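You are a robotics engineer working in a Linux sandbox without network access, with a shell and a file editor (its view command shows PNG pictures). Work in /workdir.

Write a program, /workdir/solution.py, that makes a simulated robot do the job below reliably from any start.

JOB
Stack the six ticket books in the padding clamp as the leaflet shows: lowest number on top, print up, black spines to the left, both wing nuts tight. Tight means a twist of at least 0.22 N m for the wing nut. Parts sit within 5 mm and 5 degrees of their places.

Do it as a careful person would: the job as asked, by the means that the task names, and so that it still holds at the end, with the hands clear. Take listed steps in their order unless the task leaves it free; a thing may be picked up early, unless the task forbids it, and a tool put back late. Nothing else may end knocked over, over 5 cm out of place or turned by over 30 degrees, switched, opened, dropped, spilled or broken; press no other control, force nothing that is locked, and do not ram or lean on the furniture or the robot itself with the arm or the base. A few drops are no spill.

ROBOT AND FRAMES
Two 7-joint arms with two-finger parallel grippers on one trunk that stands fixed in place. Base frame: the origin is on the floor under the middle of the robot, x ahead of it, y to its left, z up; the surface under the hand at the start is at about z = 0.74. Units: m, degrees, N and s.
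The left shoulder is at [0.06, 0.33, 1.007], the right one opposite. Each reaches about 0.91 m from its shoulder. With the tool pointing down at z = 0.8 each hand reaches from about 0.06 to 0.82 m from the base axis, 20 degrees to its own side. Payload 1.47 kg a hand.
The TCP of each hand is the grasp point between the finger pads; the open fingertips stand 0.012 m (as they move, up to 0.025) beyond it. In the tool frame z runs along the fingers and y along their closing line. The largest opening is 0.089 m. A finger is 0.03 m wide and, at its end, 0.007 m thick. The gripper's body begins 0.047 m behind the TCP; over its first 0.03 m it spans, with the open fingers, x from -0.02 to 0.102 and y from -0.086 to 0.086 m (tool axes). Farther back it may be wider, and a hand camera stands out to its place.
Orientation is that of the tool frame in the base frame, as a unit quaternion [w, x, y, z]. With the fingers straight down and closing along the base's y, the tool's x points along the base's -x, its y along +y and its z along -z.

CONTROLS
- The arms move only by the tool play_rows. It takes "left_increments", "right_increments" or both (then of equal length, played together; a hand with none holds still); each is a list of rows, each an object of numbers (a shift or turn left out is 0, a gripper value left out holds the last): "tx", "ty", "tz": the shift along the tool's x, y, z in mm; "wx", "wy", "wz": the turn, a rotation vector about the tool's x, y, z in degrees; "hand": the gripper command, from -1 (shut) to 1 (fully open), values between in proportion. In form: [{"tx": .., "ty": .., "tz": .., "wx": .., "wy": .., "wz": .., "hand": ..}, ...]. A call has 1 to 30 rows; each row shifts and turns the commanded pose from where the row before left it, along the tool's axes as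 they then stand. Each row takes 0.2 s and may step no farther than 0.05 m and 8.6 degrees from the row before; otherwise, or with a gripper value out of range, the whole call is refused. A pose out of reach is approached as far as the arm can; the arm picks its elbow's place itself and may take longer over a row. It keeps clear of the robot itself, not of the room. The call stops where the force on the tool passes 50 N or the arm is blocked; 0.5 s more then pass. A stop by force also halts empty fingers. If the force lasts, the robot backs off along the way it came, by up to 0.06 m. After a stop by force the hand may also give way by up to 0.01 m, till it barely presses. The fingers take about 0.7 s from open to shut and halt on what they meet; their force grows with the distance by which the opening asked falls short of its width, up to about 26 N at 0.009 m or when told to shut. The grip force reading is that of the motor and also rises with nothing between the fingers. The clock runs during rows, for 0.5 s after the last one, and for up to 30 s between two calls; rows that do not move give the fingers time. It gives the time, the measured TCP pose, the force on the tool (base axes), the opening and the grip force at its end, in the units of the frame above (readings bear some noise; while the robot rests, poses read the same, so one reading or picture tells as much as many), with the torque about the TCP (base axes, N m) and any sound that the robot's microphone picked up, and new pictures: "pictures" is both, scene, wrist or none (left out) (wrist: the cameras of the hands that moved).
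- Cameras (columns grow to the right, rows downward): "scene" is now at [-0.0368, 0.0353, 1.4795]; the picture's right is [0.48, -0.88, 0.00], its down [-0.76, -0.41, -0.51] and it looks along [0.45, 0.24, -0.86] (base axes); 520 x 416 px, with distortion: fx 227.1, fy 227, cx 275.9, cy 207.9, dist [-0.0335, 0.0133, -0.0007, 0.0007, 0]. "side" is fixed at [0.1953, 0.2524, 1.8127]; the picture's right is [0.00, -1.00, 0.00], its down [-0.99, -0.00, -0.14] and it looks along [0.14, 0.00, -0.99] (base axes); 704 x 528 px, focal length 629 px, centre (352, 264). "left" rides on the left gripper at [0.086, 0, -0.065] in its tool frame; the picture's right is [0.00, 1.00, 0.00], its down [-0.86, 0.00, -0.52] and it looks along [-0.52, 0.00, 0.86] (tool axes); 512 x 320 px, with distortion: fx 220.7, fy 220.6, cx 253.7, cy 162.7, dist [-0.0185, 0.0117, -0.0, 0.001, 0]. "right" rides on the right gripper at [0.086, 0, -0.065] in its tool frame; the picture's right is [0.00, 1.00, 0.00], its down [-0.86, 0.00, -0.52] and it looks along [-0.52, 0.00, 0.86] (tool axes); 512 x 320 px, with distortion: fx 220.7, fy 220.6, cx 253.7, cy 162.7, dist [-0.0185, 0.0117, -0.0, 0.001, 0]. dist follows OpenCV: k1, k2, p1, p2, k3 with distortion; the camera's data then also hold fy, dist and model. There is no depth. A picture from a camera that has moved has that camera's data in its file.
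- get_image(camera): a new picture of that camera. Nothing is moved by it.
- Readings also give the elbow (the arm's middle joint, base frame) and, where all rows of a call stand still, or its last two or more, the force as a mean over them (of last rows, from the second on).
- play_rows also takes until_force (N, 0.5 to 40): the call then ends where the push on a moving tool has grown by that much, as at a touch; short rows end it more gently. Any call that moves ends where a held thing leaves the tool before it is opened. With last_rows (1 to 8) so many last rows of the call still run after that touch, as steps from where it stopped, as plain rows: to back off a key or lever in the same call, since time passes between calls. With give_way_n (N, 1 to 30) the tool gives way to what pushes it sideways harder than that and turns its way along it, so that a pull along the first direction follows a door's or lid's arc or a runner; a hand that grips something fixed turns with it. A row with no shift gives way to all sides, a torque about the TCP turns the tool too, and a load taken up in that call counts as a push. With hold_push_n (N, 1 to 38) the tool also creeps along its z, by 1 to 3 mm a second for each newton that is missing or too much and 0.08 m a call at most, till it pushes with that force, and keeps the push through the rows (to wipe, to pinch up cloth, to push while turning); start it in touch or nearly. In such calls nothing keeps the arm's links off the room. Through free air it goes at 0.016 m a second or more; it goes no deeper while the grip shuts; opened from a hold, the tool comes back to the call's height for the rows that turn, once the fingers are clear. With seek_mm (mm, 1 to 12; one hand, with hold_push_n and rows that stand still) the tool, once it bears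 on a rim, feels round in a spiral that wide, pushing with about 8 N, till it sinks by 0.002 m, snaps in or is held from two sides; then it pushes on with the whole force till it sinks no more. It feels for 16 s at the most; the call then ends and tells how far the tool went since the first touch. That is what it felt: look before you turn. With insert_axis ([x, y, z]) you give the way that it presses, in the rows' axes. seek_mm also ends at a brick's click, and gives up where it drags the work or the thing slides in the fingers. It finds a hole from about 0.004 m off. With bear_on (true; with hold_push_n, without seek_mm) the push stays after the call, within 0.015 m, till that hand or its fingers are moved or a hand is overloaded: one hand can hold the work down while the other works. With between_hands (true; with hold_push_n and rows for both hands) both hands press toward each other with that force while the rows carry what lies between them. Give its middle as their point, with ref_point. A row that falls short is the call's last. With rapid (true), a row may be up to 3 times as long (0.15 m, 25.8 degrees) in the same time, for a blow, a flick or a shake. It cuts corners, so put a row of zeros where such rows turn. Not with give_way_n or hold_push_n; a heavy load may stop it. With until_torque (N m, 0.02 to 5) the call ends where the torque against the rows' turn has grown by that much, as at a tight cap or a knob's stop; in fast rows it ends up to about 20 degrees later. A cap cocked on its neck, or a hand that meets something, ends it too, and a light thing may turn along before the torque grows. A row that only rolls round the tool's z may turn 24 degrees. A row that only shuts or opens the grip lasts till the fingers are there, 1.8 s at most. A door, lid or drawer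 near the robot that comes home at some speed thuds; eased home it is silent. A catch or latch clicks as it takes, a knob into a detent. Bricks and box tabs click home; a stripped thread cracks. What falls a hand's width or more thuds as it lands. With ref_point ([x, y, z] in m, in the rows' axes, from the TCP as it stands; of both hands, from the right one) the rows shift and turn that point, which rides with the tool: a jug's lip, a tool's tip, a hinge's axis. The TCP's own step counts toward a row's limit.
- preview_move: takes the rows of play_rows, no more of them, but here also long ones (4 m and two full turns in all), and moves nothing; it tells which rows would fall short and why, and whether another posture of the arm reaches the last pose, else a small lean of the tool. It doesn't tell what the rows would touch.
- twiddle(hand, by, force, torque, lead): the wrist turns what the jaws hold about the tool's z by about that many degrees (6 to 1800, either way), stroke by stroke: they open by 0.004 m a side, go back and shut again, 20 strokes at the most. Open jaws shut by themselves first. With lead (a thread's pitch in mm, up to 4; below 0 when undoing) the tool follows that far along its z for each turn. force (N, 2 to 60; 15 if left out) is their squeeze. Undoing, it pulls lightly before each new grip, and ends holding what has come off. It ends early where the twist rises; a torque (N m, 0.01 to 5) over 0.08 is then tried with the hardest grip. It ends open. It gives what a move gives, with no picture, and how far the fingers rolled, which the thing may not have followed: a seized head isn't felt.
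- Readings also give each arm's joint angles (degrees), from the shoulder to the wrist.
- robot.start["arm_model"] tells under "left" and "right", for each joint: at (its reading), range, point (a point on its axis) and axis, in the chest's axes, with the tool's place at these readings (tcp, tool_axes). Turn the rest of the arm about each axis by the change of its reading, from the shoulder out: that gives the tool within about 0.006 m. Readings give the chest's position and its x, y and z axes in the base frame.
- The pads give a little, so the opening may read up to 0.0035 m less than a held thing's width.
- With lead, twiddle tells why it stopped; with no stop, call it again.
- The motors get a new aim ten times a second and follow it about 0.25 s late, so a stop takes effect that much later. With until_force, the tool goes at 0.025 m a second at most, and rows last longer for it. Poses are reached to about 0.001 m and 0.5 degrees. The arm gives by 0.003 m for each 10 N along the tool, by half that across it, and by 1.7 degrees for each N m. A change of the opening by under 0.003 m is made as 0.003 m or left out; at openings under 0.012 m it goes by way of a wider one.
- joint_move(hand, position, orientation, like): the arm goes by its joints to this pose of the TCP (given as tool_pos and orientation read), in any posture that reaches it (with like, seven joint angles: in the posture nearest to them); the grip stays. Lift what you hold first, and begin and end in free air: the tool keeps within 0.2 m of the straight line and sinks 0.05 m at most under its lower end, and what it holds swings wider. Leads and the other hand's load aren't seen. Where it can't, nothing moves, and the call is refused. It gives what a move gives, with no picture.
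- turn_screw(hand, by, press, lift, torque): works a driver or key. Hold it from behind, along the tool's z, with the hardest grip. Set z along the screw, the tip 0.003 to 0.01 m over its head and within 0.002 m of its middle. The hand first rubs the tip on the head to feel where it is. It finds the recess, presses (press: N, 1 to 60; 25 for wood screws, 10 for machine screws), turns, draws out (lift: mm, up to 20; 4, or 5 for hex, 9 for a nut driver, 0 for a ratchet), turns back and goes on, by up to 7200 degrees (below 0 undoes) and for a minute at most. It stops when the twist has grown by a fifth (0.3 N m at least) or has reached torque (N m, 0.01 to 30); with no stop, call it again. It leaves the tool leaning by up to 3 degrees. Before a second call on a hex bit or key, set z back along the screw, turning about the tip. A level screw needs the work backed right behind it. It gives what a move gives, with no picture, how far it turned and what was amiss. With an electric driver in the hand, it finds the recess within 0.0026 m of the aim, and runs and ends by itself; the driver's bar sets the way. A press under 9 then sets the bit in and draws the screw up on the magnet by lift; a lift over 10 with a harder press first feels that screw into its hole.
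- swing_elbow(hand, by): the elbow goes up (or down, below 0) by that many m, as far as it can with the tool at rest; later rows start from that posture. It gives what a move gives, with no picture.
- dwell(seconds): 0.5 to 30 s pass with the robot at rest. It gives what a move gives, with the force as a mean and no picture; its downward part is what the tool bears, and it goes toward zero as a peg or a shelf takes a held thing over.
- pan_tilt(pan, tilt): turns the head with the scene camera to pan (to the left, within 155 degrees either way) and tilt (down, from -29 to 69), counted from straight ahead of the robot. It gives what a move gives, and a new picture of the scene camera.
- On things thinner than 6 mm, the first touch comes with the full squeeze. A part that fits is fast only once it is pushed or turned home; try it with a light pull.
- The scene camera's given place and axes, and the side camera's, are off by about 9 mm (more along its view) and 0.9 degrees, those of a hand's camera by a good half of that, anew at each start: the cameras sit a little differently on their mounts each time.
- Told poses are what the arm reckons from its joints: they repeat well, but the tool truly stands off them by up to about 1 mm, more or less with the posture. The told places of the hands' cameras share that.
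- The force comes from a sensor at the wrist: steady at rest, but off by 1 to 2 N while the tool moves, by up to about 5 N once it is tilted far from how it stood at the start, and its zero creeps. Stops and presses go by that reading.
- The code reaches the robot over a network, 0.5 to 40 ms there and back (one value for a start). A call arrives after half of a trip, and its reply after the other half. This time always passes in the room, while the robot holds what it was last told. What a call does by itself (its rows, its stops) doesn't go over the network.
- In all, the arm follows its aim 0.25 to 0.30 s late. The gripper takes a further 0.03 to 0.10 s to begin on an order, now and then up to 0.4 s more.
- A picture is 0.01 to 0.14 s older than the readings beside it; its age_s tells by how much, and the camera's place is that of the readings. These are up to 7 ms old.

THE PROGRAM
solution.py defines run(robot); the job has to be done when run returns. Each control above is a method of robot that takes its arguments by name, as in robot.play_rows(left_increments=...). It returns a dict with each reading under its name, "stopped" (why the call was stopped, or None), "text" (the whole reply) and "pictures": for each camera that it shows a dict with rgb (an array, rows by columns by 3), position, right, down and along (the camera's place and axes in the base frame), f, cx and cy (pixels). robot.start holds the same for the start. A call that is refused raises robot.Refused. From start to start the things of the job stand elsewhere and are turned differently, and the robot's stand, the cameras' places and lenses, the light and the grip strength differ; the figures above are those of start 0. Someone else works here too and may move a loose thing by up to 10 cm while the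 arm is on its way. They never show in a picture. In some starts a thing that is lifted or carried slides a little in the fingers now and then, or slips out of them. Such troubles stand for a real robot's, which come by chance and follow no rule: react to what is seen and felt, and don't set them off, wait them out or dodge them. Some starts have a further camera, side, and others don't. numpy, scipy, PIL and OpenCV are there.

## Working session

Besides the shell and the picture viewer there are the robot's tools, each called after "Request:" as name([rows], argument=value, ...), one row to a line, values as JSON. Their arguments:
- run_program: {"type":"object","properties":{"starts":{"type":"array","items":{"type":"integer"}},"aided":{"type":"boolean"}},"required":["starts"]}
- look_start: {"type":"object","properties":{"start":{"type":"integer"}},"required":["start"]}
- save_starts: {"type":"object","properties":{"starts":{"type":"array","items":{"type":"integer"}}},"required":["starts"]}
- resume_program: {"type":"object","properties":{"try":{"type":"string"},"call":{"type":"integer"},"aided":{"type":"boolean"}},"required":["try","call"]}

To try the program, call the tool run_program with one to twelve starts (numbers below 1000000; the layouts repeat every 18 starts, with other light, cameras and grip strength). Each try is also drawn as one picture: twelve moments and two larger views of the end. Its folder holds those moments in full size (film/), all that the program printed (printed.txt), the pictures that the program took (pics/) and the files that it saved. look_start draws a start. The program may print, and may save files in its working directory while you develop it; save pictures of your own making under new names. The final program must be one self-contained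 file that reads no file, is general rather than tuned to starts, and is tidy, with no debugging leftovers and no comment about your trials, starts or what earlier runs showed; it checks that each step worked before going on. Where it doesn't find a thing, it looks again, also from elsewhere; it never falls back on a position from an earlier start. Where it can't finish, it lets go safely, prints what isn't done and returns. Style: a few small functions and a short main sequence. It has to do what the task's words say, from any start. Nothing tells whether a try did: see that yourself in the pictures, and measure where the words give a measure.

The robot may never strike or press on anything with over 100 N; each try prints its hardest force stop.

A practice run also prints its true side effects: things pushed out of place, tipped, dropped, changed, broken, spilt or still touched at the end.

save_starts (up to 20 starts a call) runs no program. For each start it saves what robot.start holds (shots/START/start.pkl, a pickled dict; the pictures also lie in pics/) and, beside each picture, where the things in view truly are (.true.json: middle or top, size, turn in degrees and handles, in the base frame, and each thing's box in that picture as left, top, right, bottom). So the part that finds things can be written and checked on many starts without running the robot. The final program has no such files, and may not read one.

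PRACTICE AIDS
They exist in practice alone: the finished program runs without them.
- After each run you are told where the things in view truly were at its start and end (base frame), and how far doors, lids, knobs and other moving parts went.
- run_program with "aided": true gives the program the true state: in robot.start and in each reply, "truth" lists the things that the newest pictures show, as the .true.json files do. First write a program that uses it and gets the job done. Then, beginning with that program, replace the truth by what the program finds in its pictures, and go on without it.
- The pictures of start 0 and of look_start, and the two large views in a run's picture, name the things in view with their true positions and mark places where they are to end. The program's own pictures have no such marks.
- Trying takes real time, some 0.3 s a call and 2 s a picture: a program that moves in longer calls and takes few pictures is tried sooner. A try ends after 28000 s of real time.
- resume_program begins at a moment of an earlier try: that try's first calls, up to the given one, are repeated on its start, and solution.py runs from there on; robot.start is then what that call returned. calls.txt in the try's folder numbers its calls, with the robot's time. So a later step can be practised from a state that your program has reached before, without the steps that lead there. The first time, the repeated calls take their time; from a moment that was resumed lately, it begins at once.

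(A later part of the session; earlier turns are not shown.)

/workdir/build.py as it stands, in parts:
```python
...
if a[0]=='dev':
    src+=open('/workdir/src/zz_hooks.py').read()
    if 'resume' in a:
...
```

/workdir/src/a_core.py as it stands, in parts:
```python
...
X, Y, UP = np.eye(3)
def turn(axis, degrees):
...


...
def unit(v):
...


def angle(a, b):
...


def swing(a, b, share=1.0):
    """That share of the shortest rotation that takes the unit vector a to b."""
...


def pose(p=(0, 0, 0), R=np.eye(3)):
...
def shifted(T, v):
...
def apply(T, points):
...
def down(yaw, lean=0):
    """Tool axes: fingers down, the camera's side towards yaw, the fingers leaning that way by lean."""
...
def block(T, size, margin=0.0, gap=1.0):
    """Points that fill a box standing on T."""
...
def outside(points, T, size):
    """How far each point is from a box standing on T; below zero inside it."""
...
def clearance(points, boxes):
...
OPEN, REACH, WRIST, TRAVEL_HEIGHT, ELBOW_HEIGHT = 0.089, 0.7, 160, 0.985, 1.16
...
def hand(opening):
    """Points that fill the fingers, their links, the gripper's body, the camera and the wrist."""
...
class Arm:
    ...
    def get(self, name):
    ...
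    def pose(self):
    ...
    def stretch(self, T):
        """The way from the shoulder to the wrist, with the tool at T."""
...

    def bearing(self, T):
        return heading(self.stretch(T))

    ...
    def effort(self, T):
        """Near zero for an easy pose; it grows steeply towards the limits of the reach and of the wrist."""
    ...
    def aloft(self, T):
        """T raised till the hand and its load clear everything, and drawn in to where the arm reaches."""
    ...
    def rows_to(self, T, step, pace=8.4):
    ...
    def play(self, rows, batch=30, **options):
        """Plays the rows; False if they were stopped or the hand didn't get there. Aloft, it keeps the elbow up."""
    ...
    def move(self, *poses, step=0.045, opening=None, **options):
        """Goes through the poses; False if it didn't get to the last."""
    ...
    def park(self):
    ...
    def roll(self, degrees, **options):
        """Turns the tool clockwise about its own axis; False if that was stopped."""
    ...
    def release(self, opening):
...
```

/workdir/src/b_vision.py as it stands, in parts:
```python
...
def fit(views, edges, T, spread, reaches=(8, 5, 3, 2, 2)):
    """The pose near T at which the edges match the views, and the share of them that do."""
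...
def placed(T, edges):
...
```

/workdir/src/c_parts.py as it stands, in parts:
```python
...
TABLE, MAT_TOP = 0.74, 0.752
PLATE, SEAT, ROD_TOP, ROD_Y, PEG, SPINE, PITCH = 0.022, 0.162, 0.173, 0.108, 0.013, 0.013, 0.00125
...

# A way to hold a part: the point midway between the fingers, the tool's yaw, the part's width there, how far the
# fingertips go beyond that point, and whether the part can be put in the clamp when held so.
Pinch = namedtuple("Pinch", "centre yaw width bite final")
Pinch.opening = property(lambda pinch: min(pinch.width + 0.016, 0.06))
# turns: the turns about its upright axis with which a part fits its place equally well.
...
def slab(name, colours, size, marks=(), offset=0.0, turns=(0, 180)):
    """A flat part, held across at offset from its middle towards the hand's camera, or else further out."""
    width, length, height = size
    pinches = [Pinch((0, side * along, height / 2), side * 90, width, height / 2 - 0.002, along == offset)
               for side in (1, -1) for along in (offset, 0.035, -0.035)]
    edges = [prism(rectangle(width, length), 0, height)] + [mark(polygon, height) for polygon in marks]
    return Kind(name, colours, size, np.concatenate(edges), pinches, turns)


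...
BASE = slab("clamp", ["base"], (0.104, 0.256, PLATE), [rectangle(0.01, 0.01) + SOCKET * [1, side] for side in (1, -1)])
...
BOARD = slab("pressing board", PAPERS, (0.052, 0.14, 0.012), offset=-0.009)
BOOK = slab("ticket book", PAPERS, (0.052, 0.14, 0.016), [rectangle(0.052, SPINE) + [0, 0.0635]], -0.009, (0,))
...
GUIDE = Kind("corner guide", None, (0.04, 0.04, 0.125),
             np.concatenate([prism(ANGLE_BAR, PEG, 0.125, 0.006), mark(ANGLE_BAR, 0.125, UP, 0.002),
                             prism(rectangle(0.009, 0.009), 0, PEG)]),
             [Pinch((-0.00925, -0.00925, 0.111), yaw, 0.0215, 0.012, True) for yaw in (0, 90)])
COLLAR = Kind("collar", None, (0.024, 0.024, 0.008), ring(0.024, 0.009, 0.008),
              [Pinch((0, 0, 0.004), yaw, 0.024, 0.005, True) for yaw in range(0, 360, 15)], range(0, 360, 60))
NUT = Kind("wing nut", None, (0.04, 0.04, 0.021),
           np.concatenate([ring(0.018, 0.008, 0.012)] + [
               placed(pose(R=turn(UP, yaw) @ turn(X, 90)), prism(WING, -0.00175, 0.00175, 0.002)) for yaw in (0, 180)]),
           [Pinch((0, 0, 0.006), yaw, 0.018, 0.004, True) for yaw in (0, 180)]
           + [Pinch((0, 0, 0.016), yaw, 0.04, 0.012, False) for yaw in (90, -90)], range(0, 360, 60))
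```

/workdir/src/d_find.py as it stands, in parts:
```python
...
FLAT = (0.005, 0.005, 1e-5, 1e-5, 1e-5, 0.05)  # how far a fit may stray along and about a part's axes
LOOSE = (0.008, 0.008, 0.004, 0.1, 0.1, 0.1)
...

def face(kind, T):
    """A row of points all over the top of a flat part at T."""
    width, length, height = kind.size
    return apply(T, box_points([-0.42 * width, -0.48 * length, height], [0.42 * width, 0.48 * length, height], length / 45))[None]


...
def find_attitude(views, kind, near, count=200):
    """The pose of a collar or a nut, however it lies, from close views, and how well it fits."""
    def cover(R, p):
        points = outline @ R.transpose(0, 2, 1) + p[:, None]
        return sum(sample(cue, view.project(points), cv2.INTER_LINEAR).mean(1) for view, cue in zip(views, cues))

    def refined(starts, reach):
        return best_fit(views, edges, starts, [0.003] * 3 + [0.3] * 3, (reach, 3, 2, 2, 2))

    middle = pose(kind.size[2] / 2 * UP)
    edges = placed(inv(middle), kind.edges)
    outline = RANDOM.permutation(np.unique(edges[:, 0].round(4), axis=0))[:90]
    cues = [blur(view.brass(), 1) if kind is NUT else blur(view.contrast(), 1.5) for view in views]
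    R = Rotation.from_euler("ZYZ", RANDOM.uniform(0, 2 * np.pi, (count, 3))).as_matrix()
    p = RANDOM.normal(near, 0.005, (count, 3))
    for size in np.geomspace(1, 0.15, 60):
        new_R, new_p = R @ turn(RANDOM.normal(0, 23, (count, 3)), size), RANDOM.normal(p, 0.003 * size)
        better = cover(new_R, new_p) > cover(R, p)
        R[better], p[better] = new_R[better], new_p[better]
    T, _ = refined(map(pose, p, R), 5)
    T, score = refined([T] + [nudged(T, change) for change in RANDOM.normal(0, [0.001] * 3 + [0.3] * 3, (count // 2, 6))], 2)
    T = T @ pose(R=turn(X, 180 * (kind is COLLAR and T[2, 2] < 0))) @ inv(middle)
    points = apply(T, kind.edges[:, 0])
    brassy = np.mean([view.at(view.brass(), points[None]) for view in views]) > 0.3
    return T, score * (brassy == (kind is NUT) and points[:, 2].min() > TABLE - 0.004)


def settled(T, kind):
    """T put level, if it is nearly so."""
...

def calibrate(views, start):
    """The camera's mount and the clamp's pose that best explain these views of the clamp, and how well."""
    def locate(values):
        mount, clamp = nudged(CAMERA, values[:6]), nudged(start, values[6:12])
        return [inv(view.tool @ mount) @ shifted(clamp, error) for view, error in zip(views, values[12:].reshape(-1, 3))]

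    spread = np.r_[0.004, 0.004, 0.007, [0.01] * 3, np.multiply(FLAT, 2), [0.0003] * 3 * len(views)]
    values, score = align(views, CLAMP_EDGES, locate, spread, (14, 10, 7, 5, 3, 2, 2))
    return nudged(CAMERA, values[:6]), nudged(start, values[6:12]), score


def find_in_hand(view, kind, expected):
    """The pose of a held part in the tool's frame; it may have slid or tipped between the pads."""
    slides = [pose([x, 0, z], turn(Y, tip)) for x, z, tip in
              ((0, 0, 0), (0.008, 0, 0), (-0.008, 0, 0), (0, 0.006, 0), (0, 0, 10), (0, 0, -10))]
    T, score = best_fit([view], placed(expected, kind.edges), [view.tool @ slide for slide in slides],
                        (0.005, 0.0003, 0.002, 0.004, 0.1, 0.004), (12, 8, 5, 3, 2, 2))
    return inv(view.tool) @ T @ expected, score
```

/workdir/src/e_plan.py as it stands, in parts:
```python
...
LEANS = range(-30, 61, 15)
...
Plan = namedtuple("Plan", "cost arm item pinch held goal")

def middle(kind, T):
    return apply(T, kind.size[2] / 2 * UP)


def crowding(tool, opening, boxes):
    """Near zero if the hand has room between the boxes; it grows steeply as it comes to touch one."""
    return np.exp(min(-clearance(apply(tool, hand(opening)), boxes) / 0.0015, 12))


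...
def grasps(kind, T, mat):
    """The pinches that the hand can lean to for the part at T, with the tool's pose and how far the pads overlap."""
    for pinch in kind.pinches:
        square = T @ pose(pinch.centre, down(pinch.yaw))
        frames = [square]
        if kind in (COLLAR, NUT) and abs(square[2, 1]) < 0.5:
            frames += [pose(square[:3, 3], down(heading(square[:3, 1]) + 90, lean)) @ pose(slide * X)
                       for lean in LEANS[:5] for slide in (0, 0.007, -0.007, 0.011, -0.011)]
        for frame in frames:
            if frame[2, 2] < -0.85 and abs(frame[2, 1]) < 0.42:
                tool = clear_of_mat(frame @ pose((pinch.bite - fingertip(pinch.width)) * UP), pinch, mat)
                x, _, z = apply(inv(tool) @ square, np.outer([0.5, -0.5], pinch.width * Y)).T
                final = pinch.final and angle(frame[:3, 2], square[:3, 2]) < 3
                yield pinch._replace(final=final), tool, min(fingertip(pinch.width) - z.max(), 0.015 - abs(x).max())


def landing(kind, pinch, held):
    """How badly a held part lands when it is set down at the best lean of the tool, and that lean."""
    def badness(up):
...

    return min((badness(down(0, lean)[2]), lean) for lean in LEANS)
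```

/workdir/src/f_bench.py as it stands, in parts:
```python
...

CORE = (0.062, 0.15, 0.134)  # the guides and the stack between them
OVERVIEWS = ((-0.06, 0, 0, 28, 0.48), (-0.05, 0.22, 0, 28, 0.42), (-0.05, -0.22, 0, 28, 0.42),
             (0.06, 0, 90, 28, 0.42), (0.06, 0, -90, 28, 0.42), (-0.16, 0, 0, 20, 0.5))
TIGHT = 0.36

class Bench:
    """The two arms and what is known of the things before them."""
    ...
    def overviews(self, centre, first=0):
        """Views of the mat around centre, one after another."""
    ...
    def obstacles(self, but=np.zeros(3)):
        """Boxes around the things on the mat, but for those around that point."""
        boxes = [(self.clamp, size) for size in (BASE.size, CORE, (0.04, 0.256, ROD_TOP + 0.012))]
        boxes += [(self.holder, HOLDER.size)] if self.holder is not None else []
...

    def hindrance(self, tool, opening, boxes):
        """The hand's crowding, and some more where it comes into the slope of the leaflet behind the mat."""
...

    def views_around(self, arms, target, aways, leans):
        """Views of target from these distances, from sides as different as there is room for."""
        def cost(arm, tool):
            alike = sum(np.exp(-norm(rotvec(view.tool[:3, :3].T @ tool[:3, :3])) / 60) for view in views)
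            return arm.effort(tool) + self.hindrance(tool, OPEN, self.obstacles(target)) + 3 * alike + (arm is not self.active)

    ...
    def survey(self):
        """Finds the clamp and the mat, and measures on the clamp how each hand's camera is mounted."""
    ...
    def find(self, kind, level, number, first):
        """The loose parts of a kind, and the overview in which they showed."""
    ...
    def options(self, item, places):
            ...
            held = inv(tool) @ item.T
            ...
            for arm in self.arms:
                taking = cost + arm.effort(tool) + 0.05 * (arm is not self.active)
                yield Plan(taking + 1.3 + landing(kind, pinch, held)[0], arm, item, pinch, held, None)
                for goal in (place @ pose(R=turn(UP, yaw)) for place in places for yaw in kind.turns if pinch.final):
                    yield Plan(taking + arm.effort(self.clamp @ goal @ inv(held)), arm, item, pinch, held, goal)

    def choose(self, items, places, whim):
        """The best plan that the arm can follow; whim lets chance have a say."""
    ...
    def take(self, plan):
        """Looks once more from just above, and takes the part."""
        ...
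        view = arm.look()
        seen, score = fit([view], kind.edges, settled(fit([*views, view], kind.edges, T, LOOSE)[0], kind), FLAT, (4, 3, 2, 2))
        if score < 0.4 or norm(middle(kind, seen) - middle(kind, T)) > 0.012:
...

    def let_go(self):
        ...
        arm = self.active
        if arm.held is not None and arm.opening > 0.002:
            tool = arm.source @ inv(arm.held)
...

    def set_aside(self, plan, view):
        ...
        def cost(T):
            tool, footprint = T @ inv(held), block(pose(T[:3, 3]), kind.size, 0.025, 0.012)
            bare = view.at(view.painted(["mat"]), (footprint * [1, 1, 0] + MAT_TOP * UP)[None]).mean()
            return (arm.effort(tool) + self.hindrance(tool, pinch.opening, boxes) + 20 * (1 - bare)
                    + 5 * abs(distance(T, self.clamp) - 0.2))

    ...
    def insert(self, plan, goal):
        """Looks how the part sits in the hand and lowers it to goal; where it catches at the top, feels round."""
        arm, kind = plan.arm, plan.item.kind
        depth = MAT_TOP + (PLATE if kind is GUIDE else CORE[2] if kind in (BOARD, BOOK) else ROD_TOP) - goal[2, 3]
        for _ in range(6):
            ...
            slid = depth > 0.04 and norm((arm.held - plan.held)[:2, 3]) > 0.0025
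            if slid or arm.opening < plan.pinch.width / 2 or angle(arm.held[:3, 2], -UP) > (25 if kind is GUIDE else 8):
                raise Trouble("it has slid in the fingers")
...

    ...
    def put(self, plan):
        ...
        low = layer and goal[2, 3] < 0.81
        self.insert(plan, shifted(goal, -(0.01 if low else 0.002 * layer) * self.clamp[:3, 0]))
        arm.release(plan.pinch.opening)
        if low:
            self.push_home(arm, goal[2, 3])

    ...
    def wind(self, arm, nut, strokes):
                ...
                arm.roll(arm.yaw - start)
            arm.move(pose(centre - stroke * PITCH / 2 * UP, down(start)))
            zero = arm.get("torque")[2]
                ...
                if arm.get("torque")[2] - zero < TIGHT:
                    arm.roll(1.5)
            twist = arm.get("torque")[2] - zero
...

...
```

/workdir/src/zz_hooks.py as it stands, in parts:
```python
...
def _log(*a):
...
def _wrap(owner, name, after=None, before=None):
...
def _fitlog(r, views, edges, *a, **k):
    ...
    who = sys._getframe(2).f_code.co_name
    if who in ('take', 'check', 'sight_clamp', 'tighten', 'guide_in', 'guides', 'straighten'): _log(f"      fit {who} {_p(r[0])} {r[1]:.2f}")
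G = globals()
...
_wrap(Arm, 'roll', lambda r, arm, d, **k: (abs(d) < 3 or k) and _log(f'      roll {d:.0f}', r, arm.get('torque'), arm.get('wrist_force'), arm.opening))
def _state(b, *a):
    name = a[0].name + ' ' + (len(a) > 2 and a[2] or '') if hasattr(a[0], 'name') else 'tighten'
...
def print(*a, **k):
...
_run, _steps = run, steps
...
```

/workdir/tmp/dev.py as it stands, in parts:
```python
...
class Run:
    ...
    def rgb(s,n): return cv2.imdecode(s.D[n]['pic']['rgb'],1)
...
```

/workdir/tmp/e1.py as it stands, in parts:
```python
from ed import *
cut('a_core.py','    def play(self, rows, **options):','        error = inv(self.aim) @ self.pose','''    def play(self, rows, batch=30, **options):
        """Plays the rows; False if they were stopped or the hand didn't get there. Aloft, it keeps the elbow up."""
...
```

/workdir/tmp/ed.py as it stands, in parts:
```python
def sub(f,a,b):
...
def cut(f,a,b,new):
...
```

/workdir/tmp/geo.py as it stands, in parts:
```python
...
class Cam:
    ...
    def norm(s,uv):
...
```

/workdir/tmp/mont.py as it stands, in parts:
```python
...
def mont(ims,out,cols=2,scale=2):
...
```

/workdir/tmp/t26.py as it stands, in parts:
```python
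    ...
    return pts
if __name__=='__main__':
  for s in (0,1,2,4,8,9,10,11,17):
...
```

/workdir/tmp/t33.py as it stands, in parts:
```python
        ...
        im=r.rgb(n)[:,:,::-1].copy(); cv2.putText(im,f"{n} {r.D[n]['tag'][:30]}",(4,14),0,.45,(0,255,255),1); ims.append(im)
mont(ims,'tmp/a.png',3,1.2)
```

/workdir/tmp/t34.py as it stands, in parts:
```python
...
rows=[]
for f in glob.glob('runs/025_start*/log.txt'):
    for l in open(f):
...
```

```bash
cd /workdir
cat > tmp/e2.py <<'E'
from ed import *
# forearm
sub('a_core.py','''    def bearing(self, T):''','''    def forearm(self, T):
        """Points along the middle of the forearm, with the tool at T and the elbow rather low."""
        way = self.stretch(T)
        return self.shoulder + np.linspace(way, way * [0.4, 0.4, 0] + 0.1 * UP, 8)

    def bearing(self, T):''')
# pinches with full axes
cut('c_parts.py','# A way to hold a part','Pinch.opening','''# A way to hold a part: the point midway between the fingers, the tool's axes, the part's width there, how far the
# fingertips go beyond that point, and whether the part can be put in its place when held so.
Pinch = namedtuple("Pinch", "centre axes width bite final")
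''')
sub('c_parts.py','side * along, height / 2), side * 90, width','side * along, height / 2), down(side * 90), width')
sub('c_parts.py','''[Pinch((-0.00925, -0.00925, 0.111), yaw, 0.0215, 0.012, True) for yaw in (0, 90)])''','''[Pinch((-0.00925, -0.00925, 0.111), down(yaw), 0.0215, 0.012, True) for yaw in (0, 90)]
             + [Pinch((x, y, z), down(yaw, lean), width, bite, z > 0.1 and lean > 0)  # for a guide that lies
                for x, y, side, width, bite in ((-0.012, 0, 0, 0.003, 0.004), (0, -0.012, 90, 0.003, 0.004),
                                                (-0.00925, -0.00925, 225, 0.0304, 0.003))
                for z in (0.108, 0.07, 0.035) for yaw, lean in ((side, 90), (side + 180, -90))])''')
sub('c_parts.py','[Pinch((0, 0, 0.004), yaw, 0.024','[Pinch((0, 0, 0.004), down(yaw), 0.024')
sub('c_parts.py','[Pinch((0, 0, 0.006), yaw, 0.018','[Pinch((0, 0, 0.006), down(yaw), 0.018')
sub('c_parts.py','[Pinch((0, 0, 0.016), yaw, 0.04','[Pinch((0, 0, 0.016), down(yaw), 0.04')
sub('e_plan.py','square = T @ pose(pinch.centre, down(pinch.yaw))','square = T @ pose(pinch.centre, pinch.axes)')
sub('e_plan.py','np.exp(min(-clearance(apply(tool, hand(opening)), boxes) / 0.0015, 12))','np.exp(min(1 - clearance(apply(tool, hand(opening)), boxes) / 0.0015, 12))')
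sub('e_plan.py','return min((badness(down(0, lean)[2]), lean) for lean in LEANS)','return min((badness(down(0, lean)[2]), lean) for lean in LEANS) if kind in (COLLAR, NUT) else (0, 0)')
sub('d_find.py','(0.005, 0.0003, 0.002, 0.004, 0.1, 0.004)','(0.005, 0.0003, kind.size[1] / 70, 0.004, 0.1, 0.004)')
sub('d_find.py','''def calibrate(views, start):''','''def fit_level(view, kind, T):
    """The pose of a part that may have slid and turned on the table since it was at T, and how well it fits."""
    centre = pose(middle(kind, T))
    moved, score = fit([view], placed(inv(centre) @ T, kind.edges), centre, FLAT, (4, 3, 2, 2))
    return moved @ inv(centre) @ T, score


def calibrate(views, start):''')
cut('e_plan.py','def middle(kind, T):','def crowding','')
sub('d_find.py','''def face(kind, T):''','''def middle(kind, T):
    return apply(T, kind.size[2] / 2 * UP)


def face(kind, T):''')
sub('d_find.py','''    middle = pose(kind.size[2] / 2 * UP)
    return pose((T @ middle)[:3, 3], swing(T[:3, 2], UP) @ T[:3, :3]) @ inv(middle)''','''    return pose(middle(kind, T), swing(T[:3, 2], UP) @ T[:3, :3]) @ pose(-kind.size[2] / 2 * UP)''')
sub('f_bench.py','seen, score = fit([view], kind.edges, settled(fit([*views, view], kind.edges, T, LOOSE)[0], kind), FLAT, (4, 3, 2, 2))','seen, score = fit_level(view, kind, settled(fit([*views, view], kind.edges, T, LOOSE)[0], kind))')
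# effort with forearm
sub('f_bench.py','''CORE = (0.062, 0.15, 0.134)  # the guides and the stack between them
''','''CORE = (0.062, 0.15, 0.134)  # the guides and the stack between them
RODS = (0.04, 0.256, ROD_TOP + 0.012)  # the rods and what sits on them
''')
sub('f_bench.py','(BASE.size, CORE, (0.04, 0.256, ROD_TOP + 0.012))','(BASE.size, CORE, RODS)')
sub('f_bench.py','''    def hindrance(self, tool, opening, boxes):''','''    def effort(self, arm, tool):
        """The arm's effort, and much more where its forearm comes near the rods."""
        return arm.effort(tool) + np.exp(min((0.07 - outside(arm.forearm(tool), self.clamp, RODS).min()) / 0.005, 12))

    def hindrance(self, tool, opening, boxes):''')
sub('f_bench.py','return arm.effort(tool) + self.hindrance(tool, OPEN','return self.effort(arm, tool) + self.hindrance(tool, OPEN')
sub('f_bench.py','return (arm.effort(tool) + self.hindrance(tool, pinch.opening, boxes)','return (self.effort(arm, tool) + self.hindrance(tool, pinch.opening, boxes)')
sub('f_bench.py','taking = cost + arm.effort(tool)','taking = cost + self.effort(arm, tool)')
sub('f_bench.py','''                yield Plan(taking + 1.3 + landing(kind, pinch, held)[0], arm, item, pinch, held, None)
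''','''                if kind is not GUIDE or lies(item):
                    yield Plan(taking + 1.3 + landing(kind, pinch, held)[0], arm, item, pinch, held, None)
''')
sub('f_bench.py','yield Plan(taking + arm.effort(self.clamp @ goal @ inv(held))','yield Plan(taking + self.effort(arm, self.clamp @ goal @ inv(held))')
sub('e_plan.py','def crowding(','''def lies(item):
    return item.kind is GUIDE and item.T[2, 2] < 0.7


def crowding(''')
sub('f_bench.py','block(pose(T[:3, 3]), kind.size, 0.025, 0.012)','block(T, kind.size, 0.025, 0.012)')
sub('f_bench.py','''        depth = MAT_TOP + (PLATE if kind is GUIDE else CORE[2] if kind in (BOARD, BOOK) else ROD_TOP) - goal[2, 3]''','''        depth = PEG if kind is GUIDE else MAT_TOP + (CORE[2] if kind in (BOARD, BOOK) else ROD_TOP) - goal[2, 3]''')
sub('f_bench.py','angle(arm.held[:3, 2], -UP) > (25 if kind is GUIDE else 8)','angle(arm.held[:3, 2], plan.held[:3, 2]) > (25 if kind is GUIDE else 8)')
sub('f_bench.py','''        self.insert(plan, shifted(goal, -(0.01 if low else 0.002 * layer) * self.clamp[:3, 0]))
        arm.release(plan.pinch.opening)
''','''        try:
            self.insert(plan, shifted(goal, -(0.01 if low else 0.001 * layer) * self.clamp[:3, 0]))
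        except Trouble:
            if layer or arm.opening > EMPTY:  # a part that has left the fingers may yet be in its place
                raise
        arm.release(plan.pinch.opening)
''')
sub('f_bench.py','arm.held is not None and arm.opening > 0.002','arm.held is not None and arm.opening > EMPTY')
sub('f_bench.py','TIGHT = 0.36','TIGHT, EMPTY = 0.36, 0.001  # the twist to reach, in N m, and the opening of fingers shut on nothing')
sub('f_bench.py','''            arm.move(pose(centre - stroke * PITCH / 2 * UP, down(start)))''','''            place = centre - stroke * PITCH / 2 * UP
            arm.move(pose(place, down(start)))''')
sub('f_bench.py','                    arm.roll(1.5)','                    arm.move(pose(place, down(arm.yaw - 1.5)))')
sub('zz_hooks.py',"'straighten')","'fit_level')")
sub('zz_hooks.py',"def _state(b, *a):","""_wrap(Arm, 'move', lambda r, arm, *a, **k: __import__('sys')._getframe(2).f_code.co_name == 'wind' and arm.opening < .03 and _log('      roll 2', r, arm.get('torque'), arm.get('wrist_force'), arm.opening))
def _state(b, *a):""")
E
python tmp/e2.py && cat > tmp/ex_drop.py <<'E'
def _run(robot):
    b = Bench(robot); b.survey()
    rng = np.random.default_rng(int(abs(robot.start['left_tool_pos'][0] * 1e4 + robot.start['pictures']['left']['rgb'].sum())))
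    places = next(_steps())[1]
    for n in range(2):
        items, view = b.find(GUIDE, 0, None, 0)
        plan = b.choose(items, places, 0); b.take(plan); arm = plan.arm
        up = shifted(arm.aim, rng.uniform(.04, .16) * UP); there = b.clamp @ plan.goal @ inv(arm.held)
        way = unit((there[:3, 3] - up[:3, 3]) * [1, 1, 0]) @ turn(UP, rng.uniform(-30, 30))
        rows = arm.rows_to(up, .045) + arm.rows_to(shifted(up, way * .09), .03)
        rows[-rng.integers(3, 6)]['hand'] = 0.0
        arm.play(rows); arm.held = None; arm.move(arm.aloft(arm.aim))
        for view in b.overviews(b.mat): pass
        _state(b, GUIDE)
        things = robot.get_image(camera=b.active.side)['truth']
        seen = [t for t in things if 'guide' in t['name'] and t['tilt'] > 40 and t['centre'][2] > .7]
        _log('LYING', seen)
        if n == 0 and seen:
            b.views_around(b.arms, np.array(seen[0]['centre']), (0.28, 0.24, 0.22), (0, 20))
        elif seen:
            t = max(seen, key=lambda t: norm(np.subtract(t['centre'], last)))
            b.views_around(b.arms, np.array(t['centre']), (0.28, 0.24, 0.22), (0, 20))
        last = seen[0]['centre'] if seen else [0, 0, 0]
    b.active.park()
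E
python build.py dev extra tmp/ex_drop.py && cat > tmp/t35.py <<'E'
from dev import *
for p in GUIDE.pinches: print(p.centre,p.axes[:,0],p.axes[:,2],p.final)
E
python tmp/t35.py | sed -n '1,4p;9,10p;15,16p'
```

```text
1179 lines
(-0.00925, -0.00925, 0.111) [1. 0. 0.] [ 0.  0. -1.] True
(-0.00925, -0.00925, 0.111) [0. 1. 0.] [ 0.  0. -1.] True
(-0.012, 0, 0.108) [0. 0. 1.] [ 1.  0. -0.] True
(-0.012, 0, 0.108) [-0.  0. -1.] [ 1. -0. -0.] False
(0, -0.012, 0.108) [0. 0. 1.] [ 0.  1. -0.] True
(0, -0.012, 0.108) [-0. -0. -1.] [ 0.  1. -0.] False
(-0.00925, -0.00925, 0.108) [-0. -0.  1.] [-0.71 -0.71 -0.  ] True
(-0.00925, -0.00925, 0.108) [ 0.  0. -1.] [-0.71 -0.71 -0.  ] False
```

Request:
run_program(starts=[18,19,20,23,26,27,30,31], aided=true)

```text
start 18: the program ran to its end; ended at 222 s after 134 calls; force stops 0; side effects: none; picture: runs/028_start18/film.png
truly, at the start (base frame, m): corner guide middle [0.522, 0.048, 0.819], turned -90.0 degrees; corner guide middle [0.523, -0.022, 0.819], turned -90.0 degrees; orange ticket book middle [0.279, 0.569, 0.76], turned -89.0 degrees; blue ticket book middle [0.372, 0.0, 0.76], turned -90.0 degrees; green ticket book middle [0.451, 0.48, 0.76], turned -90.0 degrees; pink ticket book middle [0.372, 0.48, 0.76], turned -90.0 degrees; yellow ticket book middle [0.292, -0.021, 0.76], turned 98.0 degrees; white ticket book middle [0.53, 0.48, 0.76], turned -90.0 degrees; pressing board middle [0.451, 0.0, 0.758], turned -90.0 degrees; pressing board middle [0.47, 0.24, 0.758], turned -90.0 degrees; top bar middle [0.531, 0.24, 0.758], turned -90.0 degrees; steel collar middle [0.512, 0.603, 0.756], turned 109.0 degrees; steel collar middle [0.25, 0.092, 0.751], turned -55.0 degrees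; wing nut middle [0.414, 0.615, 0.763], turned -146.0 degrees; wing nut middle [0.473, -0.13, 0.763], turned -13.0 degrees; padding clamp base middle [0.367, 0.24, 0.839], turned -90.0 degrees
truly, at the end (base frame, m): corner guide middle [0.438, 0.04, 0.771], turned -99.0 degrees; corner guide middle [0.459, 0.002, 0.773], turned -105.0 degrees; orange ticket book middle [0.279, 0.569, 0.76], turned -89.0 degrees; blue ticket book middle [0.372, 0.0, 0.76], turned -90.0 degrees; green ticket book middle [0.451, 0.48, 0.76], turned -90.0 degrees; pink ticket book middle [0.372, 0.48, 0.76], turned -90.0 degrees; yellow ticket book middle [0.292, -0.021, 0.76], turned 98.0 degrees; white ticket book middle [0.53, 0.48, 0.76], turned -90.0 degrees; pressing board middle [0.451, 0.0, 0.758], turned -90.0 degrees; pressing board middle [0.47, 0.24, 0.758], turned -90.0 degrees; top bar middle [0.531, 0.24, 0.758], turned -90.0 degrees; steel collar middle [0.512, 0.603, 0.756], turned 109.0 degrees; steel collar middle [0.25, 0.092, 0.751], turned -55.0 degrees; wing nut middle [0.414, 0.615, 0.763], turned -146.0 degrees; wing nut middle [0.473, -0.13, 0.763], turned -13.0 degrees; padding clamp base middle [0.367, 0.24, 0.839], turned -90.0 degrees
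sim 222s calls 134 views 33 real 146s cpu 11s

start 19: the program ran to its end; ended at 266 s after 146 calls; force stops 0; side effects: none; picture: runs/028_start19/film.png
truly, at the start (base frame, m): corner guide middle [0.573, -0.052, 0.819], turned -90.0 degrees; corner guide middle [0.573, -0.122, 0.819], turned -90.0 degrees; orange ticket book middle [0.344, 0.38, 0.76], turned -90.0 degrees; blue ticket book middle [0.423, -0.087, 0.76], turned -86.0 degrees; green ticket book middle [0.501, 0.38, 0.76], turned -90.0 degrees; pink ticket book middle [0.422, 0.38, 0.76], turned -90.0 degrees; yellow ticket book middle [0.344, -0.1, 0.76], turned -90.0 degrees; white ticket book middle [0.58, 0.38, 0.76], turned -90.0 degrees; pressing board middle [0.501, -0.1, 0.758], turned -90.0 degrees; pressing board middle [0.52, 0.14, 0.758], turned -90.0 degrees; top bar middle [0.581, 0.14, 0.758], turned -90.0 degrees; steel collar middle [0.507, 0.479, 0.756], turned -148.0 degrees; steel collar middle [0.556, -0.182, 0.756], turned -179.0 degrees; wing nut middle [0.372, 0.5, 0.763], turned 35.0 degrees; wing nut middle [0.455, -0.225, 0.763], turned -164.0 degrees; padding clamp base middle [0.417, 0.14, 0.839], turned -90.0 degrees
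truly, at the end (base frame, m): corner guide middle [0.521, -0.096, 0.79], turned -124.0 degrees; corner guide middle [0.501, -0.103, 0.77], turned -98.0 degrees; orange ticket book middle [0.344, 0.38, 0.76], turned -90.0 degrees; blue ticket book middle [0.423, -0.087, 0.76], turned -86.0 degrees; green ticket book middle [0.501, 0.38, 0.76], turned -90.0 degrees; pink ticket book middle [0.422, 0.38, 0.76], turned -90.0 degrees; yellow ticket book middle [0.344, -0.1, 0.76], turned -90.0 degrees; white ticket book middle [0.58, 0.38, 0.76], turned -90.0 degrees; pressing board middle [0.501, -0.1, 0.758], turned -90.0 degrees; pressing board middle [0.52, 0.14, 0.758], turned -90.0 degrees; top bar middle [0.581, 0.14, 0.758], turned -90.0 degrees; steel collar middle [0.507, 0.479, 0.756], turned -148.0 degrees; steel collar middle [0.556, -0.182, 0.756], turned -179.0 degrees; wing nut middle [0.372, 0.5, 0.763], turned 35.0 degrees; wing nut middle [0.455, -0.225, 0.763], turned -164.0 degrees
sim 266s calls 146 views 33 real 168s cpu 11s

start 20: the program ran to its end; ended at 242 s after 140 calls; force stops 0; side effects: none; picture: runs/028_start20/film.png
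truly, at the start (base frame, m): corner guide middle [0.523, -0.053, 0.819], turned -90.0 degrees; corner guide middle [0.523, -0.123, 0.819], turned -90.0 degrees; orange ticket book middle [0.267, 0.474, 0.76], turned 82.0 degrees; blue ticket book middle [0.372, -0.1, 0.76], turned -90.0 degrees; green ticket book middle [0.451, 0.38, 0.76], turned -90.0 degrees; pink ticket book middle [0.372, 0.38, 0.76], turned -90.0 degrees; yellow ticket book middle [0.294, -0.1, 0.76], turned -90.0 degrees; white ticket book middle [0.544, 0.443, 0.76], turned 95.0 degrees; pressing board middle [0.451, -0.1, 0.758], turned -90.0 degrees; pressing board middle [0.47, 0.14, 0.758], turned -90.0 degrees; top bar middle [0.531, 0.14, 0.758], turned -90.0 degrees; steel collar middle [0.267, 0.235, 0.756], turned 24.0 degrees; steel collar middle [0.575, -0.18, 0.751], turned -57.0 degrees; wing nut middle [0.352, 0.498, 0.763], turned 0.0 degrees; wing nut middle [0.323, -0.241, 0.763], turned 44.0 degrees; padding clamp base middle [0.367, 0.14, 0.839], turned -90.0 degrees
truly, at the end (base frame, m): corner guide middle [0.444, -0.01, 0.763], turned -5.0 degrees; corner guide middle [0.442, -0.109, 0.77], turned -92.0 degrees; orange ticket book middle [0.267, 0.474, 0.76], turned 82.0 degrees; blue ticket book middle [0.372, -0.1, 0.76], turned -90.0 degrees; green ticket book middle [0.451, 0.38, 0.76], turned -90.0 degrees; pink ticket book middle [0.372, 0.38, 0.76], turned -90.0 degrees; yellow ticket book middle [0.294, -0.1, 0.76], turned -90.0 degrees; white ticket book middle [0.544, 0.443, 0.76], turned 95.0 degrees; pressing board middle [0.451, -0.1, 0.758], turned -90.0 degrees; pressing board middle [0.47, 0.14, 0.758], turned -90.0 degrees; top bar middle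 [0.531, 0.14, 0.758], turned -90.0 degrees; steel collar middle [0.267, 0.235, 0.756], turned 24.0 degrees; steel collar middle [0.575, -0.18, 0.751], turned -57.0 degrees; wing nut middle [0.352, 0.498, 0.763], turned 0.0 degrees; wing nut middle [0.323, -0.241, 0.763], turned 44.0 degrees
sim 242s calls 140 views 33 real 157s cpu 11s

start 23: the program ran to its end; ended at 266 s after 150 calls; force stops 0; side effects: none; picture: runs/028_start23/film.png
truly, at the start (base frame, m): corner guide middle [0.572, 0.048, 0.819], turned -90.0 degrees; corner guide middle [0.573, -0.022, 0.819], turned -90.0 degrees; orange ticket book middle [0.344, 0.48, 0.76], turned -90.0 degrees; blue ticket book middle [0.422, 0.0, 0.76], turned -90.0 degrees; green ticket book middle [0.501, 0.48, 0.76], turned -90.0 degrees; pink ticket book middle [0.422, 0.48, 0.76], turned -90.0 degrees; yellow ticket book middle [0.344, 0.0, 0.76], turned -90.0 degrees; white ticket book middle [0.58, 0.48, 0.76], turned -90.0 degrees; pressing board middle [0.501, 0.0, 0.758], turned -90.0 degrees; pressing board middle [0.52, 0.24, 0.758], turned -90.0 degrees; top bar middle [0.581, 0.24, 0.758], turned -90.0 degrees; steel collar middle [0.457, 0.586, 0.756], turned -25.0 degrees; steel collar middle [0.562, -0.145, 0.756], turned 159.0 degrees; wing nut middle [0.402, 0.598, 0.763], turned 0.0 degrees; wing nut middle [0.419, -0.093, 0.763], turned -178.0 degrees; padding clamp base middle [0.417, 0.24, 0.839], turned -90.0 degrees
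truly, at the end (base frame, m): corner guide middle [0.541, -0.029, 0.778], turned 138.0 degrees; corner guide middle [0.572, -0.022, 0.819], turned -88.0 degrees; orange ticket book middle [0.344, 0.48, 0.76], turned -90.0 degrees; blue ticket book middle [0.422, 0.0, 0.76], turned -90.0 degrees; green ticket book middle [0.501, 0.48, 0.76], turned -90.0 degrees; pink ticket book middle [0.422, 0.48, 0.76], turned -90.0 degrees; yellow ticket book middle [0.344, 0.0, 0.76], turned -90.0 degrees; white ticket book middle [0.58, 0.48, 0.76], turned -90.0 degrees; pressing board middle [0.501, 0.0, 0.758], turned -90.0 degrees; pressing board middle [0.52, 0.24, 0.758], turned -90.0 degrees; top bar middle [0.581, 0.24, 0.758], turned -90.0 degrees; steel collar middle [0.457, 0.586, 0.756], turned -25.0 degrees; steel collar middle [0.562, -0.145, 0.756], turned 159.0 degrees; wing nut middle [0.402, 0.598, 0.763], turned 0.0 degrees; wing nut middle [0.419, -0.093, 0.763], turned -178.0 degrees; padding clamp base middle [0.417, 0.24, 0.839], turned -90.0 degrees
sim 266s calls 150 views 37 real 174s cpu 16s

start 26: the program ran to its end; ended at 200 s after 121 calls; force stops 0; side effects: none; picture: runs/028_start26/film.png
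truly, at the start (base frame, m): corner guide middle [0.522, 0.048, 0.819], turned -90.0 degrees; corner guide middle [0.523, -0.022, 0.819], turned -90.0 degrees; orange ticket book middle [0.294, 0.48, 0.76], turned -90.0 degrees; blue ticket book middle [0.372, 0.0, 0.76], turned -90.0 degrees; green ticket book middle [0.451, 0.48, 0.76], turned -90.0 degrees; pink ticket book middle [0.372, 0.48, 0.76], turned -90.0 degrees; yellow ticket book middle [0.294, 0.0, 0.76], turned -90.0 degrees; white ticket book middle [0.53, 0.48, 0.76], turned -90.0 degrees; pressing board middle [0.451, 0.0, 0.758], turned -90.0 degrees; pressing board middle [0.47, 0.24, 0.758], turned -90.0 degrees; top bar middle [0.531, 0.24, 0.758], turned -90.0 degrees; steel collar middle [0.267, 0.601, 0.756], turned -173.0 degrees; steel collar middle [0.522, -0.134, 0.756], turned -93.0 degrees; wing nut middle [0.352, 0.598, 0.763], turned 0.0 degrees; wing nut middle [0.463, -0.129, 0.763], turned 167.0 degrees; padding clamp base middle [0.367, 0.24, 0.839], turned -90.0 degrees
truly, at the end (base frame, m): corner guide middle [0.47, 0.078, 0.77], turned -130.0 degrees; corner guide middle [0.523, -0.022, 0.819], turned -90.0 degrees; orange ticket book middle [0.294, 0.48, 0.76], turned -90.0 degrees; blue ticket book middle [0.372, 0.0, 0.76], turned -90.0 degrees; green ticket book middle [0.451, 0.48, 0.76], turned -90.0 degrees; pink ticket book middle [0.372, 0.48, 0.76], turned -90.0 degrees; yellow ticket book middle [0.294, 0.0, 0.76], turned -90.0 degrees; white ticket book middle [0.53, 0.48, 0.76], turned -90.0 degrees; pressing board middle [0.451, 0.0, 0.758], turned -90.0 degrees; pressing board middle [0.47, 0.24, 0.758], turned -90.0 degrees; top bar middle [0.531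, 0.24, 0.758], turned -90.0 degrees; steel collar middle [0.267, 0.601, 0.756], turned -173.0 degrees; steel collar middle [0.522, -0.134, 0.756], turned -93.0 degrees; wing nut middle [0.352, 0.598, 0.763], turned 0.0 degrees; wing nut middle [0.463, -0.129, 0.763], turned 167.0 degrees; padding clamp base middle [0.367, 0.24, 0.839], turned -90.0 degrees
sim 200s calls 121 views 30 real 131s cpu 10s

start 27: the program ran to its end; ended at 257 s after 144 calls; force stops 0; side effects: none; picture: runs/028_start27/film.png
truly, at the start (base frame, m): corner guide middle [0.573, -0.002, 0.819], turned -90.0 degrees; corner guide middle [0.573, -0.072, 0.819], turned -90.0 degrees; orange ticket book middle [0.344, 0.43, 0.76], turned -90.0 degrees; blue ticket book middle [0.422, -0.05, 0.76], turned -90.0 degrees; green ticket book middle [0.501, 0.43, 0.76], turned -90.0 degrees; pink ticket book middle [0.422, 0.43, 0.76], turned -90.0 degrees; yellow ticket book middle [0.344, -0.05, 0.76], turned -90.0 degrees; white ticket book middle [0.58, 0.43, 0.76], turned -90.0 degrees; pressing board middle [0.501, -0.05, 0.758], turned -90.0 degrees; pressing board middle [0.52, 0.19, 0.758], turned -90.0 degrees; top bar middle [0.581, 0.19, 0.758], turned -90.0 degrees; steel collar middle [0.347, 0.586, 0.752], turned -19.0 degrees; steel collar middle [0.58, -0.166, 0.756], turned 81.0 degrees; wing nut middle [0.433, 0.566, 0.763], turned 146.0 degrees; wing nut middle [0.406, -0.198, 0.763], turned 161.0 degrees; padding clamp base middle [0.417, 0.19, 0.839], turned -90.0 degrees
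truly, at the end (base frame, m): corner guide middle [0.489, 0.0, 0.77], turned -81.0 degrees; corner guide middle [0.577, -0.077, 0.82], turned -90.0 degrees; orange ticket book middle [0.344, 0.43, 0.76], turned -90.0 degrees; blue ticket book middle [0.422, -0.05, 0.76], turned -90.0 degrees; green ticket book middle [0.501, 0.43, 0.76], turned -90.0 degrees; pink ticket book middle [0.422, 0.43, 0.76], turned -90.0 degrees; yellow ticket book middle [0.344, -0.05, 0.76], turned -90.0 degrees; white ticket book middle [0.58, 0.43, 0.76], turned -90.0 degrees; pressing board middle [0.501, -0.05, 0.758], turned -90.0 degrees; pressing board middle [0.52, 0.19, 0.758], turned -90.0 degrees; top bar middle [0.581, 0.19, 0.758], turned -90.0 degrees; steel collar middle [0.347, 0.586, 0.752], turned -19.0 degrees; steel collar middle [0.58, -0.166, 0.756], turned 81.0 degrees; wing nut middle [0.433, 0.566, 0.763], turned 146.0 degrees; wing nut middle [0.406, -0.198, 0.763], turned 161.0 degrees
sim 257s calls 144 views 33 real 165s cpu 11s

start 30: the program ran to its end; ended at 223 s after 137 calls; force stops 0; side effects: none; picture: runs/028_start30/film.png
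truly, at the start (base frame, m): corner guide middle [0.522, 0.098, 0.819], turned -90.0 degrees; corner guide middle [0.522, 0.028, 0.819], turned -90.0 degrees; orange ticket book middle [0.294, 0.53, 0.76], turned -90.0 degrees; blue ticket book middle [0.372, 0.05, 0.76], turned -90.0 degrees; green ticket book middle [0.451, 0.53, 0.76], turned -90.0 degrees; pink ticket book middle [0.372, 0.53, 0.76], turned -90.0 degrees; yellow ticket book middle [0.294, 0.05, 0.76], turned -90.0 degrees; white ticket book middle [0.53, 0.53, 0.76], turned -90.0 degrees; pressing board middle [0.526, -0.062, 0.758], turned 153.0 degrees; pressing board middle [0.47, 0.29, 0.758], turned -90.0 degrees; top bar middle [0.531, 0.29, 0.758], turned -90.0 degrees; steel collar middle [0.554, 0.648, 0.756], turned 147.0 degrees; steel collar middle [0.27, 0.183, 0.756], turned -58.0 degrees; wing nut middle [0.352, 0.634, 0.763], turned 68.0 degrees; wing nut middle [0.315, -0.082, 0.763], turned -97.0 degrees; padding clamp base middle [0.367, 0.29, 0.839], turned -90.0 degrees
truly, at the end (base frame, m): corner guide middle [0.455, 0.127, 0.762], turned -104.0 degrees; corner guide middle [0.527, 0.023, 0.82], turned -90.0 degrees; orange ticket book middle [0.294, 0.53, 0.76], turned -90.0 degrees; blue ticket book middle [0.372, 0.05, 0.76], turned -90.0 degrees; green ticket book middle [0.451, 0.53, 0.76], turned -90.0 degrees; pink ticket book middle [0.372, 0.53, 0.76], turned -90.0 degrees; yellow ticket book middle [0.294, 0.05, 0.76], turned -90.0 degrees; white ticket book middle [0.53, 0.53, 0.76], turned -90.0 degrees; pressing board middle [0.526, -0.062, 0.758], turned 153.0 degrees; pressing board middle [0.47, 0.29, 0.758], turned -90.0 degrees; top bar middle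 [0.531, 0.29, 0.758], turned -90.0 degrees; steel collar middle [0.554, 0.648, 0.756], turned 147.0 degrees; steel collar middle [0.27, 0.183, 0.756], turned -58.0 degrees; wing nut middle [0.352, 0.634, 0.763], turned 68.0 degrees; wing nut middle [0.315, -0.082, 0.763], turned -97.0 degrees; padding clamp base middle [0.367, 0.29, 0.839], turned -90.0 degrees
sim 223s calls 137 views 33 real 148s cpu 11s

start 31: the program ran to its end; ended at 221 s after 132 calls; force stops 0; side effects: none; picture: runs/028_start31/film.png
truly, at the start (base frame, m): corner guide middle [0.572, 0.098, 0.819], turned -90.0 degrees; corner guide middle [0.572, 0.028, 0.819], turned -90.0 degrees; orange ticket book middle [0.344, 0.53, 0.76], turned -90.0 degrees; blue ticket book middle [0.474, 0.075, 0.76], turned -9.0 degrees; green ticket book middle [0.501, 0.53, 0.76], turned -90.0 degrees; pink ticket book middle [0.422, 0.53, 0.76], turned -90.0 degrees; yellow ticket book middle [0.344, 0.05, 0.76], turned -90.0 degrees; white ticket book middle [0.58, 0.53, 0.76], turned -90.0 degrees; pressing board middle [0.579, -0.088, 0.758], turned 165.0 degrees; pressing board middle [0.52, 0.29, 0.758], turned -90.0 degrees; top bar middle [0.581, 0.29, 0.758], turned -90.0 degrees; steel collar middle [0.615, 0.635, 0.756], turned -136.0 degrees; steel collar middle [0.329, -0.072, 0.756], turned 83.0 degrees; wing nut middle [0.414, 0.658, 0.763], turned -154.0 degrees; wing nut middle [0.423, -0.079, 0.763], turned 77.0 degrees; padding clamp base middle [0.417, 0.29, 0.839], turned -90.0 degrees
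truly, at the end (base frame, m): corner guide middle [0.5, 0.111, 0.765], turned -108.0 degrees; corner guide middle [0.497, 0.044, 0.765], turned -100.0 degrees; orange ticket book middle [0.344, 0.53, 0.76], turned -90.0 degrees; blue ticket book middle [0.474, 0.075, 0.76], turned -9.0 degrees; green ticket book middle [0.501, 0.53, 0.76], turned -90.0 degrees; pink ticket book middle [0.422, 0.53, 0.76], turned -90.0 degrees; yellow ticket book middle [0.344, 0.05, 0.76], turned -90.0 degrees; white ticket book middle [0.58, 0.53, 0.76], turned -90.0 degrees; pressing board middle [0.579, -0.088, 0.758], turned 165.0 degrees; pressing board middle [0.52, 0.29, 0.758], turned -90.0 degrees; top bar middle [0.581, 0.29, 0.758], turned -90.0 degrees; steel collar middle [0.615, 0.635, 0.756], turned -136.0 degrees; steel collar middle [0.329, -0.072, 0.756], turned 83.0 degrees; wing nut middle [0.414, 0.658, 0.763], turned -154.0 degrees; wing nut middle [0.423, -0.079, 0.763], turned 77.0 degrees; padding clamp base middle [0.417, 0.29, 0.839], turned -90.0 degrees
sim 220s calls 132 views 33 real 145s cpu 11s
```

```bash
cd /workdir; cat > tmp/t36.py <<'E'
from dev import *
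import ast
def cases():
    for s in (18,19,20,23,26,27,30,31):
        r=Run(f'028_start{s}'); L=open(r.dir+'/log.txt').read().split('\n'); k=0
        for i,l in enumerate(L):
            if 'LYING' in l:
                t=ast.literal_eval(l.split('LYING')[1].strip()); over=[int(x.split()[3]) for x in L[:i] if ' view ' in x][-6:]
                near=[n for n in range(over[-1]+1,over[-1]+4) if n in r.D and r.D[n]['tag'].startswith('views_around')]
                yield s,k,r,t,over,near,r.S[k]['bench']; k+=1
if __name__=='__main__':
    ims=[]
    for s,k,r,t,over,near,b in cases():
        print(s,k,[(x['centre'],x['yaw'],x['tilt']) for x in t],over,near)
        if near:
            v=r[near[1]]; im=r.rgb(near[1])[20:260,96:416,::-1].copy(); cv2.putText(im,f"{s}/{k}",(4,14),0,.5,(0,255,255),1); ims.append(im)
    mont(ims,'tmp/a.png',5,1.15)
E
python tmp/t36.py
```

```text
18 0 [([0.438, 0.038, 0.771], -97.0, 87)] [13, 14, 15, 16, 17, 18] [19, 20, 21]
18 1 [([0.438, 0.04, 0.771], -99.0, 87), ([0.459, 0.002, 0.773], -105.0, 88)] [25, 26, 27, 28, 29, 30] [31, 32, 33]
19 0 [([0.505, -0.1, 0.773], -100.0, 87)] [13, 14, 15, 16, 17, 18] [19, 20, 21]
19 1 [([0.521, -0.096, 0.79], -124.0, 83), ([0.501, -0.103, 0.77], -98.0, 87)] [25, 26, 27, 28, 29, 30] [31, 32, 33]
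20 0 [([0.444, -0.01, 0.763], -5.0, 92)] [13, 14, 15, 16, 17, 18] [19, 20, 21]
20 1 [([0.444, -0.01, 0.763], -5.0, 92), ([0.442, -0.109, 0.77], -92.0, 87)] [25, 26, 27, 28, 29, 30] [31, 32, 33]
23 0 [([0.541, -0.029, 0.778], 138.0, 95)] [13, 14, 15, 16, 17, 18] [19, 20, 21]
23 1 [([0.541, -0.029, 0.778], 138.0, 95)] [29, 30, 31, 32, 33, 34] [35, 36, 37]
26 0 [] [13, 14, 15, 16, 17, 18] [20]Traceback (most recent call last):
  File "/workdir/tmp/t36.py", line 16, in <module>
    v=r[near[1]]; im=r.rgb(near[1])[20:260,96:416,::-1].copy(); cv2.putText(im,f"{s}/{k}",(4,14),0,.5,(0,255,255),1); ims.append(im)
        ~~~~^^^
IndexError: list index out of range
```

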